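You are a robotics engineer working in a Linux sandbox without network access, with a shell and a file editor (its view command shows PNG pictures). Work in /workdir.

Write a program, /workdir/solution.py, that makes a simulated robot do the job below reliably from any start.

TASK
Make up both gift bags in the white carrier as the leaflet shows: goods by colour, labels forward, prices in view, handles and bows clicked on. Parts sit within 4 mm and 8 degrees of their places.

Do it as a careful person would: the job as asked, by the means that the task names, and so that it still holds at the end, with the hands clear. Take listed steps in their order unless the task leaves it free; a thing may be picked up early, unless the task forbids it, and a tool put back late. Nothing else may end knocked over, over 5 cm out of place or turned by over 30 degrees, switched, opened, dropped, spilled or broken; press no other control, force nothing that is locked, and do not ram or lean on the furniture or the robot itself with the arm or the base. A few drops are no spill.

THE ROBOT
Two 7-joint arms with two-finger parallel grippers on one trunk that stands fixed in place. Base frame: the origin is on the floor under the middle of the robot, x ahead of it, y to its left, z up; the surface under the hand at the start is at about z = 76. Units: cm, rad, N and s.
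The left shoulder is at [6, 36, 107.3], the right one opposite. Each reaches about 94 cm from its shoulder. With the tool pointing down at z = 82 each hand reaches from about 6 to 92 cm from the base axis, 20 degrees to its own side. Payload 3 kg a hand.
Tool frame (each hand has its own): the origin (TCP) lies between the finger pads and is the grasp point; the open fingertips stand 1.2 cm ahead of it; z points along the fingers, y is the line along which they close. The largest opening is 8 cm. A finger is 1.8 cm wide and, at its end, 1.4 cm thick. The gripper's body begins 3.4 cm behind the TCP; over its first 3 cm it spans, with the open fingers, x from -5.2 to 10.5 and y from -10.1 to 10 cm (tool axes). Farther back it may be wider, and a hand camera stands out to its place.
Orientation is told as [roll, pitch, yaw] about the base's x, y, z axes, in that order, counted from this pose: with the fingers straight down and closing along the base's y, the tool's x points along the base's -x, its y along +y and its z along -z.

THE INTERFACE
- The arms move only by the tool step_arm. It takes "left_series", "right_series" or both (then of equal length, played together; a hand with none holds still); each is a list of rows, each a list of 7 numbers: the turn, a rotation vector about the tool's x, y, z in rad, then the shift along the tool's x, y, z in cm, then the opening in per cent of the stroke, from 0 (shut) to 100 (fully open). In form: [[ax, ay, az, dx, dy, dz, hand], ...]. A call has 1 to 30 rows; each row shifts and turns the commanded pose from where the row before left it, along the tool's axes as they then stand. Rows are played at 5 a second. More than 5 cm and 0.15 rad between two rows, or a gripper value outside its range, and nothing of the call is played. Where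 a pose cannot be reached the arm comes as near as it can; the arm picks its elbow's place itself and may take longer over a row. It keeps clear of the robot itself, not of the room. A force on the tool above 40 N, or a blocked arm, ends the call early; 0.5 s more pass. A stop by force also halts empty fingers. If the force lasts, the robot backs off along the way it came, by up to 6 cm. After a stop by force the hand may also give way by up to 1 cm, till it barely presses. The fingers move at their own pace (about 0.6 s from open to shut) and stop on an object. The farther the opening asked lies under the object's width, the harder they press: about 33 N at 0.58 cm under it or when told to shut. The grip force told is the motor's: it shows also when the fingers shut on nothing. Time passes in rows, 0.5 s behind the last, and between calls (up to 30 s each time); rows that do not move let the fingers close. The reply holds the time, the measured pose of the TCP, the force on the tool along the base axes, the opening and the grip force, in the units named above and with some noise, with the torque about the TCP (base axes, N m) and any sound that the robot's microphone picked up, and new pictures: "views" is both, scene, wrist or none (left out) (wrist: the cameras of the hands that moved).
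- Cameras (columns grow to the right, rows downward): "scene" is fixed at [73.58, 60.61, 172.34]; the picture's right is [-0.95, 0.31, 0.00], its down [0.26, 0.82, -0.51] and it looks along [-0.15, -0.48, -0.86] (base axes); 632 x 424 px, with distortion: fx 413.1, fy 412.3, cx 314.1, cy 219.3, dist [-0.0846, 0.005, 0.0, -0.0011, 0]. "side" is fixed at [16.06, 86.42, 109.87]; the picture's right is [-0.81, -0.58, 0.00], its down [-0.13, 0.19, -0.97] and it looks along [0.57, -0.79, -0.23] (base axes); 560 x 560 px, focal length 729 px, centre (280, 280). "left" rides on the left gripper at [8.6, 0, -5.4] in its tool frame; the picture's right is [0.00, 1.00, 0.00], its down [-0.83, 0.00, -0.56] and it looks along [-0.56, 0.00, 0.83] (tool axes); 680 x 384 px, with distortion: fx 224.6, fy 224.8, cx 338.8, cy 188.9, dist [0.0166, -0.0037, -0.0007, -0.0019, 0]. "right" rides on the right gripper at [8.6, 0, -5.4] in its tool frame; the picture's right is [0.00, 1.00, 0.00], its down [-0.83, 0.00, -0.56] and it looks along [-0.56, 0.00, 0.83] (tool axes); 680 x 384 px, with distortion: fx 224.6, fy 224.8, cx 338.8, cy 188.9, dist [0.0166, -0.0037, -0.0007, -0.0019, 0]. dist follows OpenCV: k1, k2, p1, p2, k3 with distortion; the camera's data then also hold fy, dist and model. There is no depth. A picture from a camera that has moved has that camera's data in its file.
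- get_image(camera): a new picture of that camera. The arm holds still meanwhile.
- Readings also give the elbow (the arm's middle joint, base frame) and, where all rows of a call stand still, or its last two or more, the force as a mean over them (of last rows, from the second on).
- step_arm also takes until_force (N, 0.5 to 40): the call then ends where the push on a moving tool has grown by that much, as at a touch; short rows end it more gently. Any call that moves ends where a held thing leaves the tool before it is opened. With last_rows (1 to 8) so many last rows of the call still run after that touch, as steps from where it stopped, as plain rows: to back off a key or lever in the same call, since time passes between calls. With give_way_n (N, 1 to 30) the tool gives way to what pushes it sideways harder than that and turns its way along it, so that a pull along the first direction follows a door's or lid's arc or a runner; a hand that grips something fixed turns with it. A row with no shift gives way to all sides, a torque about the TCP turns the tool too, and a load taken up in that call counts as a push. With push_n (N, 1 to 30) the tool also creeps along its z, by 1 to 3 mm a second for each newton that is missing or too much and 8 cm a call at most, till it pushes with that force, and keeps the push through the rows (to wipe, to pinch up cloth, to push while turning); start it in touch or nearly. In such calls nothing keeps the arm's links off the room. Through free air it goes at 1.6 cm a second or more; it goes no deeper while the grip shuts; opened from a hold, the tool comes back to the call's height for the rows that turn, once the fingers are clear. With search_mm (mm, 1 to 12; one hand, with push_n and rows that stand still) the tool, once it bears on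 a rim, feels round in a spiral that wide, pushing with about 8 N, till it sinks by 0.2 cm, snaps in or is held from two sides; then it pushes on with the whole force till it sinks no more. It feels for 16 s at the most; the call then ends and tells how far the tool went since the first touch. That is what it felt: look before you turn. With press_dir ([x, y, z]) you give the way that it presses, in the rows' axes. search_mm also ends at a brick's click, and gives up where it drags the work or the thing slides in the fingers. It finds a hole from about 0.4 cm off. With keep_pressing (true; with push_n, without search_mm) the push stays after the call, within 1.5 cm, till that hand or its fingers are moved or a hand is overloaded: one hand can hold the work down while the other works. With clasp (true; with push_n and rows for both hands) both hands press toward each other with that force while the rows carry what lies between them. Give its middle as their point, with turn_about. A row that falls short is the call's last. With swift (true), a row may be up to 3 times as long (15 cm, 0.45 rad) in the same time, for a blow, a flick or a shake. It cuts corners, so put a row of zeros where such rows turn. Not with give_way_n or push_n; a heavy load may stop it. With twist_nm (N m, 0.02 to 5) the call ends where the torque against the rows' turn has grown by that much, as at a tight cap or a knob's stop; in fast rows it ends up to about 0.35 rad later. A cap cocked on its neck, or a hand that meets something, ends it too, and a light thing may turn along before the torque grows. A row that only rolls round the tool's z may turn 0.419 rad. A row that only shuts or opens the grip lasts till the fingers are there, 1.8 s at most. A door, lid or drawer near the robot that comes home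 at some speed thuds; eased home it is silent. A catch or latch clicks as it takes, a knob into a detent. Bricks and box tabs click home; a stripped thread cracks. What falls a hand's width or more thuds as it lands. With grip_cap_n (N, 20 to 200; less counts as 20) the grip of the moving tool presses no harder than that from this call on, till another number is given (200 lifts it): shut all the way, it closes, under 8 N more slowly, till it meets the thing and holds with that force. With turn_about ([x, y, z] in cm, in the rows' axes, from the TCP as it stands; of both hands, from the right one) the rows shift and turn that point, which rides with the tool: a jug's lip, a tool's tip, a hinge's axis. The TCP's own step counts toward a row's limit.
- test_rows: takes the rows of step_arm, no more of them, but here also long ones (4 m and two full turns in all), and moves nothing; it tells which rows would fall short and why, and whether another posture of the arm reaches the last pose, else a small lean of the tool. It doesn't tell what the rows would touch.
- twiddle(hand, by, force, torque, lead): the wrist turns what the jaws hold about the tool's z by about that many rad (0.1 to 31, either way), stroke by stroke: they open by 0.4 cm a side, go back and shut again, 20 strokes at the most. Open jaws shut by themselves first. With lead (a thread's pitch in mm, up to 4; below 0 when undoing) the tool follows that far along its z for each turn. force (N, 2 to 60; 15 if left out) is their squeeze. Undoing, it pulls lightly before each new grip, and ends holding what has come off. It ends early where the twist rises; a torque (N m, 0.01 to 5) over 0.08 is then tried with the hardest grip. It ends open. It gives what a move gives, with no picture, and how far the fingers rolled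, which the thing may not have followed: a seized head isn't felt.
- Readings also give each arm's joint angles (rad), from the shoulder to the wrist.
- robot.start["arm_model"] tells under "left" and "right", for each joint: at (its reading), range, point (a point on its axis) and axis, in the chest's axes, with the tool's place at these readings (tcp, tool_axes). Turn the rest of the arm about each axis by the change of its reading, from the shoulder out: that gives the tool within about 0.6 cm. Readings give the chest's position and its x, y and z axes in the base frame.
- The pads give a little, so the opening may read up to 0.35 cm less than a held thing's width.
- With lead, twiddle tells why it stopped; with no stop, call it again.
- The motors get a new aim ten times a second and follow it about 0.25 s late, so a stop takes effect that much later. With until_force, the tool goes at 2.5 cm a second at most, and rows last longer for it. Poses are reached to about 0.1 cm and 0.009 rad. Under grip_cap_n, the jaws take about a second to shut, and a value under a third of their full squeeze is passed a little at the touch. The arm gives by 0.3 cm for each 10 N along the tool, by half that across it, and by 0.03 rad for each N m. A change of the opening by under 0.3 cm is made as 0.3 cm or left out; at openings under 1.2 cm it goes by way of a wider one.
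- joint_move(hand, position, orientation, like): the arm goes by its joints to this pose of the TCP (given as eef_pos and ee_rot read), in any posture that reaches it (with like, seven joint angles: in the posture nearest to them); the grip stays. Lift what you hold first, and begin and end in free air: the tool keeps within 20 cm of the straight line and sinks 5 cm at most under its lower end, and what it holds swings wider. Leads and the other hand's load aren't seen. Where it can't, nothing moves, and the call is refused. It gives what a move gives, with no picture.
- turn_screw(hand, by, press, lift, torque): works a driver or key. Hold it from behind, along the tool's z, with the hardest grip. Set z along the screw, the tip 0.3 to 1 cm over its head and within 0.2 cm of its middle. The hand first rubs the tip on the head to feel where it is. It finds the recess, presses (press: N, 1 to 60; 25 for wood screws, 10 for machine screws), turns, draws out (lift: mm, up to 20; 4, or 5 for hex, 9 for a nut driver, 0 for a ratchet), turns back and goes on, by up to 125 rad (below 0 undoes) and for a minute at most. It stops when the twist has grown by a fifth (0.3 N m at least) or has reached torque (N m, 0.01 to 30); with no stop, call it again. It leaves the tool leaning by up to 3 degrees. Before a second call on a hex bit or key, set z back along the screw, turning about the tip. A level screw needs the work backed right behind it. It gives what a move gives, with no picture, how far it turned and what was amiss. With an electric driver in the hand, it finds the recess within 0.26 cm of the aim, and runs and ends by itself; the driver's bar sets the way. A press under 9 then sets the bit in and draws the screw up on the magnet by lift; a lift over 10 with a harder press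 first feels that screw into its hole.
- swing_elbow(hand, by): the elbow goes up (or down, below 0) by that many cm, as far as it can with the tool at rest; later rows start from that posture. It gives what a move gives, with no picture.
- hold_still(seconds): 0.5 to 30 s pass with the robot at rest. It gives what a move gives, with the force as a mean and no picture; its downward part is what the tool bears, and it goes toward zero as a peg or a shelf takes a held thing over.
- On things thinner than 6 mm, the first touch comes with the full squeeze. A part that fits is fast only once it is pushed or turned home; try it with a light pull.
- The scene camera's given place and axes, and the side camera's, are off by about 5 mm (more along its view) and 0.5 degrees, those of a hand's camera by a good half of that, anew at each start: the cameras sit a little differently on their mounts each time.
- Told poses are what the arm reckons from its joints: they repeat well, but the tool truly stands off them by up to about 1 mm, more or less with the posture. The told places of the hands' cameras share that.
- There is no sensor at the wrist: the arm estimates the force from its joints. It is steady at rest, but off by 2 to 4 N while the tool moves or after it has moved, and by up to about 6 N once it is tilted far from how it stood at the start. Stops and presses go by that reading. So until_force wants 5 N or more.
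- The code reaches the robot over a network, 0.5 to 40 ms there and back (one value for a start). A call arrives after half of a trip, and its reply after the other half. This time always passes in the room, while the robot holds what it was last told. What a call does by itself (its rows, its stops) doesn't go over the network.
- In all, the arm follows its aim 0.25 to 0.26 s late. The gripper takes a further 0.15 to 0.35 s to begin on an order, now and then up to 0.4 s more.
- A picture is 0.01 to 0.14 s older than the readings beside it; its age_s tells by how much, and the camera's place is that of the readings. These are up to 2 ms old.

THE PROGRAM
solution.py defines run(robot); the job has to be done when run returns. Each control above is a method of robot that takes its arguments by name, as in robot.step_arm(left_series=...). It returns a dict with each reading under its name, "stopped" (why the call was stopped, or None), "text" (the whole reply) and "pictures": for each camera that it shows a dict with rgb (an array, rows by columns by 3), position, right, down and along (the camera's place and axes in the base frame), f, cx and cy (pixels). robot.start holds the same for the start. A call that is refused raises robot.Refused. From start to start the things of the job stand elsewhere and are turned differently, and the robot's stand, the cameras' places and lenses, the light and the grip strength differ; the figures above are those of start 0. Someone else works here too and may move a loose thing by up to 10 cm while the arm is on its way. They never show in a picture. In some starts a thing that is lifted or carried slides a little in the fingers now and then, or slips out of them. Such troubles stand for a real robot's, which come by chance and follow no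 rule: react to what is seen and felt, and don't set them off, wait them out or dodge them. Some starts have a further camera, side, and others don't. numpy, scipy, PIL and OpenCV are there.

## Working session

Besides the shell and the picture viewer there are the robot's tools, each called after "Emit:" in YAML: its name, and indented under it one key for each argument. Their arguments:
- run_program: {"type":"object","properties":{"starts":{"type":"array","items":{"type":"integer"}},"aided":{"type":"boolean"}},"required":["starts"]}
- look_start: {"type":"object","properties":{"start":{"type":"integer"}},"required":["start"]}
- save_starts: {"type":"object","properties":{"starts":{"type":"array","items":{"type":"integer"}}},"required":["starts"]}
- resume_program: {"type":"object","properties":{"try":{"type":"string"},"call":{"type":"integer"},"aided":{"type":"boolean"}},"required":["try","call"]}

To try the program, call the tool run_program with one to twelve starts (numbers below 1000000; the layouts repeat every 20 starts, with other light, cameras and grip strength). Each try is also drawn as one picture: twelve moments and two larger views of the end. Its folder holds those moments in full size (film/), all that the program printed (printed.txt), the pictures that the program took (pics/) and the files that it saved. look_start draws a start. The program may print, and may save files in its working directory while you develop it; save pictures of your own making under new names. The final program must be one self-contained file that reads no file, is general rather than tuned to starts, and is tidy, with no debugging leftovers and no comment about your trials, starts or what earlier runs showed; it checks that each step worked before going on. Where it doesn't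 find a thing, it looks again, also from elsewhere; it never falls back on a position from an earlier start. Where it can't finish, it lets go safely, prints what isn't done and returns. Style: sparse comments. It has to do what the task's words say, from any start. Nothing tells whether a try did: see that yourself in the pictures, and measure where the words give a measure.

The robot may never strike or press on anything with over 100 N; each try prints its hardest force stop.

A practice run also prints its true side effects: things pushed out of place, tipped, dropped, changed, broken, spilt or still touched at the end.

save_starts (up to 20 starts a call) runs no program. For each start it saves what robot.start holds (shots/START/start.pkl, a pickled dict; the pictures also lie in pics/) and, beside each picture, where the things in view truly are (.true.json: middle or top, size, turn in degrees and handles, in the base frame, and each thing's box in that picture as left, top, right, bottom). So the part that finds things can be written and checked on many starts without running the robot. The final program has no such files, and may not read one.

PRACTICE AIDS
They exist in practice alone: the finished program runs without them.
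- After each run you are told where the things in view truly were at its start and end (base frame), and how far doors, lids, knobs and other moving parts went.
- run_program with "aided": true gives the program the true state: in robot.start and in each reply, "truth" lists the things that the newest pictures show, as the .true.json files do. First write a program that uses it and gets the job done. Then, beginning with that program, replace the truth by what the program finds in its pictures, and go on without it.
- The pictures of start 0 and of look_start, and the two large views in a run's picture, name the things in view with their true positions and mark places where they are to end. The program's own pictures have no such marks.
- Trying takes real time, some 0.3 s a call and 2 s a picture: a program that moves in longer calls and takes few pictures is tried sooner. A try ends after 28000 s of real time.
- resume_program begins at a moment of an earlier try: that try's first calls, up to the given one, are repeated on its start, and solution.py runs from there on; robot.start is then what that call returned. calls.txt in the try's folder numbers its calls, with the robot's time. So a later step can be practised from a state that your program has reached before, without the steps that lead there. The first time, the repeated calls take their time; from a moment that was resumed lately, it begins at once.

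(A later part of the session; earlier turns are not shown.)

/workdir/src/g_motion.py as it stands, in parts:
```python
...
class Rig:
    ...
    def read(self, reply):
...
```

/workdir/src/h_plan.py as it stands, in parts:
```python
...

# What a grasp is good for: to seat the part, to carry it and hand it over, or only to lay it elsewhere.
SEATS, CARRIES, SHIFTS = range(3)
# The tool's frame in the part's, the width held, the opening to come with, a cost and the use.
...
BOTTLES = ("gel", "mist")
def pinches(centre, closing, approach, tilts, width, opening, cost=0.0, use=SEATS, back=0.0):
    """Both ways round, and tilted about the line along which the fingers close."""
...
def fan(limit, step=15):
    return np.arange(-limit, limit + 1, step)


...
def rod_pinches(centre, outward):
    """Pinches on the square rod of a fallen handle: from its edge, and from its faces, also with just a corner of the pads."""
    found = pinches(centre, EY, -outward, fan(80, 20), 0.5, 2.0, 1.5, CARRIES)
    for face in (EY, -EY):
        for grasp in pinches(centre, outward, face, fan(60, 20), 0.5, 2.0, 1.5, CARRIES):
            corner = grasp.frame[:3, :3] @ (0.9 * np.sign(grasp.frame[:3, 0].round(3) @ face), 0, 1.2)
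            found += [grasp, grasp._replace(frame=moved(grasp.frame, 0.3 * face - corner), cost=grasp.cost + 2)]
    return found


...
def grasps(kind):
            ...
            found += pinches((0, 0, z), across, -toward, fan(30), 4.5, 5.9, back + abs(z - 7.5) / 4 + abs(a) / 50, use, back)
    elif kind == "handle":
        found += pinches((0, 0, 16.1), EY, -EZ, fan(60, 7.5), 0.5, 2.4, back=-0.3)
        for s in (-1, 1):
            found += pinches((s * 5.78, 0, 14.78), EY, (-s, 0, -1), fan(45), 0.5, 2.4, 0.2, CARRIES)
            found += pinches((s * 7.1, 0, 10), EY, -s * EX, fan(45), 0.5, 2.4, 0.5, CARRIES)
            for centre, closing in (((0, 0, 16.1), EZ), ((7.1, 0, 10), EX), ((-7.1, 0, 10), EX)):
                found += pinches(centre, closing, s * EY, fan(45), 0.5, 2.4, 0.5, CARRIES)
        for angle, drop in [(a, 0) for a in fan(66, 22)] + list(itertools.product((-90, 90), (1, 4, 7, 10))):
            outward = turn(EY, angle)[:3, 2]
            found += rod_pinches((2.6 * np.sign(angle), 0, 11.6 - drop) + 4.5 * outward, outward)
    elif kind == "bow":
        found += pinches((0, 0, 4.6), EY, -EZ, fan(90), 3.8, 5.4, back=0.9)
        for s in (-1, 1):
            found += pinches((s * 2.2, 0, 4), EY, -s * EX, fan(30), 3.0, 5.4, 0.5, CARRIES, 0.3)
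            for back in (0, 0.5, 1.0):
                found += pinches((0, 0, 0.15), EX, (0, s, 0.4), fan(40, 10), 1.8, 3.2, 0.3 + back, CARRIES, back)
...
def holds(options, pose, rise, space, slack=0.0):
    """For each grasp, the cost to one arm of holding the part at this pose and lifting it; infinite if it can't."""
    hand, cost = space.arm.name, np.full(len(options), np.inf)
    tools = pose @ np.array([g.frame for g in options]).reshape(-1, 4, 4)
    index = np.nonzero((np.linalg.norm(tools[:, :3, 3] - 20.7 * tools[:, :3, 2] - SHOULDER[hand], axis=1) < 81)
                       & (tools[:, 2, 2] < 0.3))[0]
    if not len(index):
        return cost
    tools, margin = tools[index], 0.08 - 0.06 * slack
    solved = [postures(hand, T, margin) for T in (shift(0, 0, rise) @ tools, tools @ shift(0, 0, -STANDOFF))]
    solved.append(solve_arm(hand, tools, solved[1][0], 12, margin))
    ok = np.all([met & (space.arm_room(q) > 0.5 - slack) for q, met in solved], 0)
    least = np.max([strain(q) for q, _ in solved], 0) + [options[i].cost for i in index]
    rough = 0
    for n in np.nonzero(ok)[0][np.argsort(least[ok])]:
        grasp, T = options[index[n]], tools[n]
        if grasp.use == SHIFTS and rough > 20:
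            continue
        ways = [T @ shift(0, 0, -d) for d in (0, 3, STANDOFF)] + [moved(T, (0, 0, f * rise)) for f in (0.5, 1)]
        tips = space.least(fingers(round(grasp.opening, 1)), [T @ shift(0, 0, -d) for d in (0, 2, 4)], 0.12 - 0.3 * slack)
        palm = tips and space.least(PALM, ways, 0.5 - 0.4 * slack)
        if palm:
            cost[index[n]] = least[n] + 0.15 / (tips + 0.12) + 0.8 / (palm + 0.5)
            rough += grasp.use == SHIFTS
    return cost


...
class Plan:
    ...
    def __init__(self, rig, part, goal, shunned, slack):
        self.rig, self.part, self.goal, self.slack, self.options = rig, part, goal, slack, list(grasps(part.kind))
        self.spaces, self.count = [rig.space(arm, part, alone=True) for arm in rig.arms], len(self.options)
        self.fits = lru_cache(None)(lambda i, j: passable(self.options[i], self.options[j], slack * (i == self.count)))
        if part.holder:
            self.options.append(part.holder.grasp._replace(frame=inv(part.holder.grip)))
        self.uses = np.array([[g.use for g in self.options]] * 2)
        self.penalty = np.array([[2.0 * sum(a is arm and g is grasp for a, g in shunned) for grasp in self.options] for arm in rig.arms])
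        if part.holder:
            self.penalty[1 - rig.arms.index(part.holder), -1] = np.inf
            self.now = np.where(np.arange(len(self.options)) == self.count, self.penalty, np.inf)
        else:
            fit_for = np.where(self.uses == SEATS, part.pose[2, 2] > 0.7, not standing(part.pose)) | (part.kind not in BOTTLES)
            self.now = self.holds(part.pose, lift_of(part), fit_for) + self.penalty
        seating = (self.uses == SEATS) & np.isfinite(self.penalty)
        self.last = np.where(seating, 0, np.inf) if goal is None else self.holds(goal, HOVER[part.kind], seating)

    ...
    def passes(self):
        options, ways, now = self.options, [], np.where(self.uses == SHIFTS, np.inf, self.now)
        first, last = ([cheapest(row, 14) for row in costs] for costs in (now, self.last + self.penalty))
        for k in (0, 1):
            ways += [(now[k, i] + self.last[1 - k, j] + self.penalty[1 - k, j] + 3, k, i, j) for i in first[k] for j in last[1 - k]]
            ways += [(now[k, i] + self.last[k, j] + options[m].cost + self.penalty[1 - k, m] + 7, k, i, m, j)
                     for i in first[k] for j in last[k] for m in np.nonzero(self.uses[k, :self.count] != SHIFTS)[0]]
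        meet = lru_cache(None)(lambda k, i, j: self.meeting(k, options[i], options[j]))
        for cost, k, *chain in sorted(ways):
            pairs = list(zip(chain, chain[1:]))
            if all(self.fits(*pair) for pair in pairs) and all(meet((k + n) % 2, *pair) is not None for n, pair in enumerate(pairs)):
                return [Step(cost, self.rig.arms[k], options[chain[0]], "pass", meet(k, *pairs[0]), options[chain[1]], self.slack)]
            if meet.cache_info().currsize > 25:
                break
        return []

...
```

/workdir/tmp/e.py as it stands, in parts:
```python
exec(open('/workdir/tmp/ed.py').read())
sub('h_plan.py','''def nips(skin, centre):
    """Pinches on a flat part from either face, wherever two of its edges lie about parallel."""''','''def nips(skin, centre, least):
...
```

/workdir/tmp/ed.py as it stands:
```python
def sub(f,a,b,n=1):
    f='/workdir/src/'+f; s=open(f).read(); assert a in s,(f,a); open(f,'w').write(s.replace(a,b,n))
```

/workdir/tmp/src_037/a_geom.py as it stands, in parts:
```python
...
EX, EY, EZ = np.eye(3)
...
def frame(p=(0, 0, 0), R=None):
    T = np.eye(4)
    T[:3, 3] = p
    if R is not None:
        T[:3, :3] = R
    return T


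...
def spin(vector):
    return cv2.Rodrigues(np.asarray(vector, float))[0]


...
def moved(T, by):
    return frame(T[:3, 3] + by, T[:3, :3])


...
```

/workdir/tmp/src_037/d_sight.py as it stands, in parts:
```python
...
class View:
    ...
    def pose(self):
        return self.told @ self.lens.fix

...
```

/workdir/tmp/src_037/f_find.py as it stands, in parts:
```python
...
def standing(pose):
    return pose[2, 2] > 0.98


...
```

```bash
cd /workdir && python - <<'EOF'
exec(open('tmp/ed.py').read())
sub('h_plan.py', '''# What a grasp is good for: to seat the part, to carry it and hand it over, or only to lay it elsewhere.
SEATS, CARRIES, SHIFTS = range(3)''', '''# What a grasp is good for: to seat the part, to carry it and hand it over, to do so after a fall, or only to lay it elsewhere.
SEATS, CARRIES, RESCUES, SHIFTS = range(4)''')
sub('h_plan.py', '''    found = pinches(centre, EY, -outward, fan(80, 20), 0.5, 2.0, 1.5, CARRIES)
    for face in (EY, -EY):
        for grasp in pinches(centre, outward, face, fan(60, 20), 0.5, 2.0, 1.5, CARRIES):
            corner = grasp.frame[:3, :3] @ (0.9 * np.sign(grasp.frame[:3, 0].round(3) @ face), 0, 1.2)
            found += [grasp, grasp._replace(frame=moved(grasp.frame, 0.3 * face - corner), cost=grasp.cost + 2)]
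    return found
''', '''    found, along = [], np.cross(EY, outward)
    for side, lean in itertools.product((-90, 0, 90), fan(15)):
        approach = spin(np.radians(side + lean) * along) @ -outward
        for grasp in pinches(centre, np.cross(along, approach), approach, fan(75), 0.5, 1.8, 1.5 + abs(lean) / 8, RESCUES):
            corner = grasp.frame[:3, :3] @ (0.9 * np.sign((grasp.frame[:3, 0] @ approach).round(3)), 0, 1.2)
            found += [grasp, grasp._replace(frame=moved(grasp.frame, 0.3 * approach - corner), cost=grasp.cost + 2)]
    return found
''')
sub('h_plan.py', '''    """Pinches on the square rod of a fallen handle: from its edge, and from its faces, also with just a corner of the pads."""''',
 '''    """Pinches about square to the rod of a fallen handle, also with just a corner of the pads.""" '''.rstrip())
sub('h_plan.py', "itertools.product((-90, 90), (1, 4, 7, 10))", "itertools.product((-90, 90), range(1, 12, 2))")
sub('h_plan.py', "        if grasp.use == SHIFTS and rough > 20:", "        if grasp.use >= RESCUES and rough > 20:")
sub('h_plan.py', "            rough += grasp.use == SHIFTS", "            rough += grasp.use >= RESCUES")
sub('h_plan.py', """            fit_for = np.where(self.uses == SEATS, part.pose[2, 2] > 0.7, not standing(part.pose)) | (part.kind not in BOTTLES)
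""", """            fit_for = np.where(self.uses == SEATS, part.pose[2, 2] > 0.7, not standing(part.pose))
            fit_for |= (self.uses != RESCUES) & (part.kind not in BOTTLES)
""")
sub('h_plan.py', "np.nonzero(self.uses[k, :self.count] != SHIFTS)[0]]", "np.nonzero(self.uses[k, :self.count] < RESCUES)[0]]")
EOF
export OMP_NUM_THREADS=1 OPENBLAS_NUM_THREADS=1
python - <<'EOF'
exec(open('/workdir/tmp/lib.py').read())
t=time.time(); print(len(grasps('handle')),time.time()-t); t=time.time(); print(len(grasps('bow')),time.time()-t)
EOF
(timeout 540 python tmp/hdrop.py test 0 1 2 3 4 5 6 7 8 9) > tmp/a.txt 2>&1 & timeout 540 python tmp/hdrop.py test 19 10 11 12 13 14 15 16 17 18 > tmp/b.txt 2>&1; wait; cat tmp/a.txt tmp/b.txt
```

```text
5192 1.1309623718261719
2574 1.4549803733825684
0 30s [72. -1.] 
1 21s [74. -1.] 
2 31s [79.  4.] 4:none4(90,-20,3|17) 10:none0(98,-25,0|2)
3 21s [78.  4.] 1:none2(85,-14,1|0)
4 20s [72. -1.] 
5 25s [69. -6.] 
6 22s [74.  9.] 
7 24s [79. -1.] 0:none0(89,-37,1|0) 5:none0(83,0,9|61)
8 28s [79.  4.] 4:none29(82,-27,2|10) 5:none0(88,4,7|47)
9 30s [74. -1.] 
{'pass': 104, 'seat': 9, 'none': 7}
19 35s [69.  9.] 0:none0(78,-13,0|3)
10 19s [78. -0.] 
11 32s [71.  4.] 4:none0(71,-8,1|10) 5:none0(87,-12,0|3)
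12 21s [77.  4.] 0:none0(89,-23,1|2)
13 23s [73.  4.] 1:none0(85,-4,5|29) 3:none0(88,-31,10|87)
14 23s [ 80. -10.] 0:none0(79,-24,0|3) 3:none0(94,-27,0|3)
15 35s [66.  6.] 1:none0(74,1,7|48)
16 20s [ 79. -11.] 
17 23s [74. -6.] 
18 22s [ 74. -11.] 
{'none': 9, 'pass': 100, 'seat': 12}
```

```bash
cd /workdir && export OMP_NUM_THREADS=1 OPENBLAS_NUM_THREADS=1; python tmp/plan.py handle 0 1 2 3 4 5 6 7 8 9 10 11 12 13 14 15 16 17 18 19 > tmp/handle_after.txt; diff <(cut -d' ' -f1,3- tmp/handle_before.txt) <(cut -d' ' -f1,3- tmp/handle_after.txt); cut -d' ' -f2 tmp/handle_after.txt | tr '\n' ' '; cat src/x_drop.py src/x_stop.py; grep -n "" runs/037_start219/calls.txt | sed -n '372,425p' | cut -d: -f2 | tr '\n' ';'
```

```text
2s 1s 1s 2s 1s 1s 1s 2s 1s 1s 2s 1s 2s 1s 2s 1s 2s 1s 1s 1s 
# forced drops, for testing the recovery
ODDS = dict(tote=.3, flag=.3, pouf=.55, gel=.15, mist=.15, handle=.5, bow=.3)
_play, FATE = Rig.play, {}
def _dropping(self, arm, path, still=0, **options):
    if 'rng' not in FATE: FATE['rng'] = np.random.default_rng(int(self.robot.start['left_eef_pos'][0] * 1000 + self.robot.start['pictures']['left']['rgb'][::9, ::9].sum()))
    part, rng = arm.load, FATE['rng']
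    if part and part not in FATE and len(path) > 6 and TAG[0].split()[-1] in ('seat', 'hand_over', 'rest') and not options:
        FATE[part] = rng.random() < ODDS[part.kind]
        if FATE[part]:
            n = int(rng.random() ** 1.5 * 0.9 * len(path))
            _play(self, arm, path[:n], 1)
            note('   DROP', part.name, s6(part.pose))
            self.set_jaws(arm, arm.width + 1.6); self.slide(arm, moved(arm.aim, (0, 0, 2)), 5); self.set_jaws(arm, 0)
            return 'forced drop'
    return _play(self, arm, path, still, **options)
Rig.play = _dropping


_install = Job.install
def install(self, part, *a):
    note('leaflet', [s6(t.pose) for t in self.rig.known() if t.kind == 'leaflet'])
    _install(self, part, *a)
    raise Trouble('dev stop')
Job.install = install
_play = Rig.play
def play(self, arm, path, still=0, **o):
    if arm.load and len(path) > 8:
        leaf = [t for t in self.known() if t.kind == 'leaflet'][0]; pts = apply(leaf.pose, leaf.shape.skin)
        note('   path', [(np.round(T[:3, 3], 1).tolist(), round(float(arm.load.shape.clearance(T @ arm.grip, pts)), 1), round(float(PALM.clearance(T, pts)), 1)) for T in path[::2]])
        note('   load', s6(arm.load.pose))
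    r = _play(self, arm, path, still, **o)
    if arm.load or len(path) > 8:
        self.robot.r.get_image(camera='scene')
    return r
Rig.play = play
372 832.3 s step_arm;373 834.5 s step_arm;374 836.7 s step_arm;375 838.0 s step_arm;376 840.0 s step_arm;377 840.0 s get_image;378 840.0 s get_image;379 845.2 s step_arm;380 848.6 s step_arm;381 848.6 s get_image;382 849.8 s step_arm;383 851.7 s step_arm;384 853.4 s step_arm;385 854.8 s step_arm;386 856.7 s step_arm;387 859.5 s step_arm;388 860.7 s step_arm;389 861.8 s step_arm;390 862.9 s step_arm;391 866.7 s step_arm;392 870.4 s step_arm;393 870.4 s get_image;394 875.6 s step_arm;395 875.6 s get_image;396 882.2 s step_arm;397 882.2 s get_image;398 889.0 s step_arm;399 889.0 s get_image;400 896.0 s step_arm;401 898.0 s step_arm;402 898.0 s get_image;403 904.2 s step_arm;404 906.6 s step_arm;405 906.6 s get_image;406 909.0 s step_arm;407 909.0 s get_image;408 912.8 s step_arm;409 912.8 s get_image;410 916.6 s step_arm;411 916.6 s get_image;412 920.2 s step_arm;413 920.2 s get_image;414 923.2 s step_arm;415 923.2 s get_image;416 926.0 s step_arm;417 926.0 s get_image;418 928.6 s step_arm;419 928.6 s get_image;420 930.8 s step_arm;421 933.6 s step_arm;422 933.6 s get_image;423 938.2 s step_arm;424 938.2 s get_image;425 941.2 s step_arm;
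```

```bash
cd /workdir && export OMP_NUM_THREADS=1 OPENBLAS_NUM_THREADS=1; python tmp/plan.py bow 0 1 2 3 4 5 6 7 8 9 > tmp/a.txt & python tmp/plan.py bow 10 11 12 13 14 15 16 17 18 19 > tmp/b.txt; wait; cat tmp/a.txt tmp/b.txt
cat > src/x_only.py <<'EOF'

# only totes, handles and bows; handles are dropped on purpose
ODDS = dict(tote=0, flag=0, pouf=0, gel=0, mist=0, handle=.75, bow=0)
_work = work
def work(rig, todo): _work(rig, [t for t in todo if t.stage in (1, 4, 5)])
EOF
sed -i 's/n = int(rng.random() \*\* 1.5 \* 0.9 \* len(path))/n = int(rng.random() ** 1.5 * 0.6 * len(path))/' src/x_drop.py; cat tmp/tr.py
```

```text
0 4s e55 p.bo R(8.7 w1.8)>L60 o.bo R(0.9 w3.8)
1 11s e55 p.bo R(12.0 w6.8~)_60,0ly_R(5.7 w1.8)>L0 o.bo R(12.0 w6.7~)_60,0ly_L(5.2 w1.8)>R0
2 3s e60 p.bo R(5.0 w1.8)>L15 o.bo R(7.8 w1.8)>L45
3 3s e59 p.bo R(5.4 w1.8)>L15 o.bo R(8.2 w3.8)>L112>R15
4 6s e55 p.bo R(5.4 w1.8)>L0 o.bo R(12.3 w6.7~)_60,-4ly_L(5.3 w1.8)>R0
5 10s e50 p.bo R(7.4 w1.8)>L60 o.bo R(15.6 w6.5~)_56,0ly_L(5.4 w1.8)>R0
6 10s e55 p.bo R(14.4 w1.8)_60,2ly_R(5.2 w1.8)>L0 o.bo R(0.9 w3.8)
7 10s e59 p.bo R(11.6 w7.0~)_78,-31ly_R(5.7 w1.8)>L15 o.bo R(8.4 w1.8)>L60
8 3s e59 p.bo R(4.9 w1.8)>L15 o.bo R(6.4 w1.8)>L45
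9 6s e55 p.bo R(11.5 w7.0~)_60,0ly_R(5.7 w1.8)>L0 o.bo R(0.9 w3.8)
10 8s e59 p.bo R(3.1 w3.8) o.bo R(13.7 w6.3~)_64,-8ly_L(5.6 w1.8)>R15
11 3s e55 p.bo R(5.6 w1.8)>L0 o.bo L(5.3 w1.8)>R0
12 2s e59 p.bo L(1.4 w3.8) o.bo R(6.3 w1.8)>L30
13 2s e55 p.bo L(8.1 w1.8)>R60 o.bo R(0.6 w3.8)
14 1s e59 p.bo R(7.2 w1.8)>L60 o.bo R(0.9 w3.8)
15 6s e50 p.bo L(4.9 w1.8)>R15 o.bo R(11.4 w6.9~)_62,-46ly_R(5.2 w1.8)>L0
16 3s e59 p.bo R(6.2 w1.8)>L45 o.bo R(10.6 w1.8)>L60>R45
17 3s e54 p.bo R(5.9 w1.8)>L15 o.bo R(1.0 w3.8)
18 2s e55 p.bo R(8.6 w1.8)>L60 o.bo R(0.9 w3.8)
19 7s e50 p.bo L(11.7 w6.7~)_56,0ly_R(5.3 w1.8)>L0 o.bo R(0.9 w3.8)
import sys,re,glob
# tr.py RUN START [from-regex [to-regex]] [-v]
a=[x for x in sys.argv[1:] if x[:1]!='-']; v='-v' in sys.argv; q='-q' in sys.argv
L=open('/workdir/runs/%03d_start%s/trace.txt'%(int(a[0]),a[1])).read().split('\n')
i=next((k for k,l in enumerate(L) if re.search(a[2] if len(a)>2 else 'INSTALL',l)),0)
j=next((k for k,l in enumerate(L) if k>i and len(a)>3 and re.search(a[3],l)),len(L))
for l in L[i:j]:
    l=re.sub(r"(left|right) joints allow a turn about the tool's z of: \[[^\]]*\]( / )?",'',l)
    l=re.sub(r"stopped in row (\d+) \(\w+ hand\): the force on the tool changed by as much as was asked",r'TOUCH r\1',l).replace("'until_force': ",'uf').replace('tilt ','t')
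    l=l.replace("; the commanded pose now lies on the row's line, as far along as the tool got",'')
    l=re.sub(r'(?<=\S) +',' ',l).replace('[ ','[')
    if not v and l.startswith('  #') and ('view' in l or 1) and not re.search(r'TOUCH|stop|click|thud|sound|push_n|short|left the|\] w [\d.]+ \S',l): continue
    if q and (l.startswith('    fit') or l.startswith('checkpoint')): continue
    print(l[:330])
```

```bash
cd /workdir && ./build.sh dev src/x_drop.py src/x_only.py
```

```text
2545 solution.py
```

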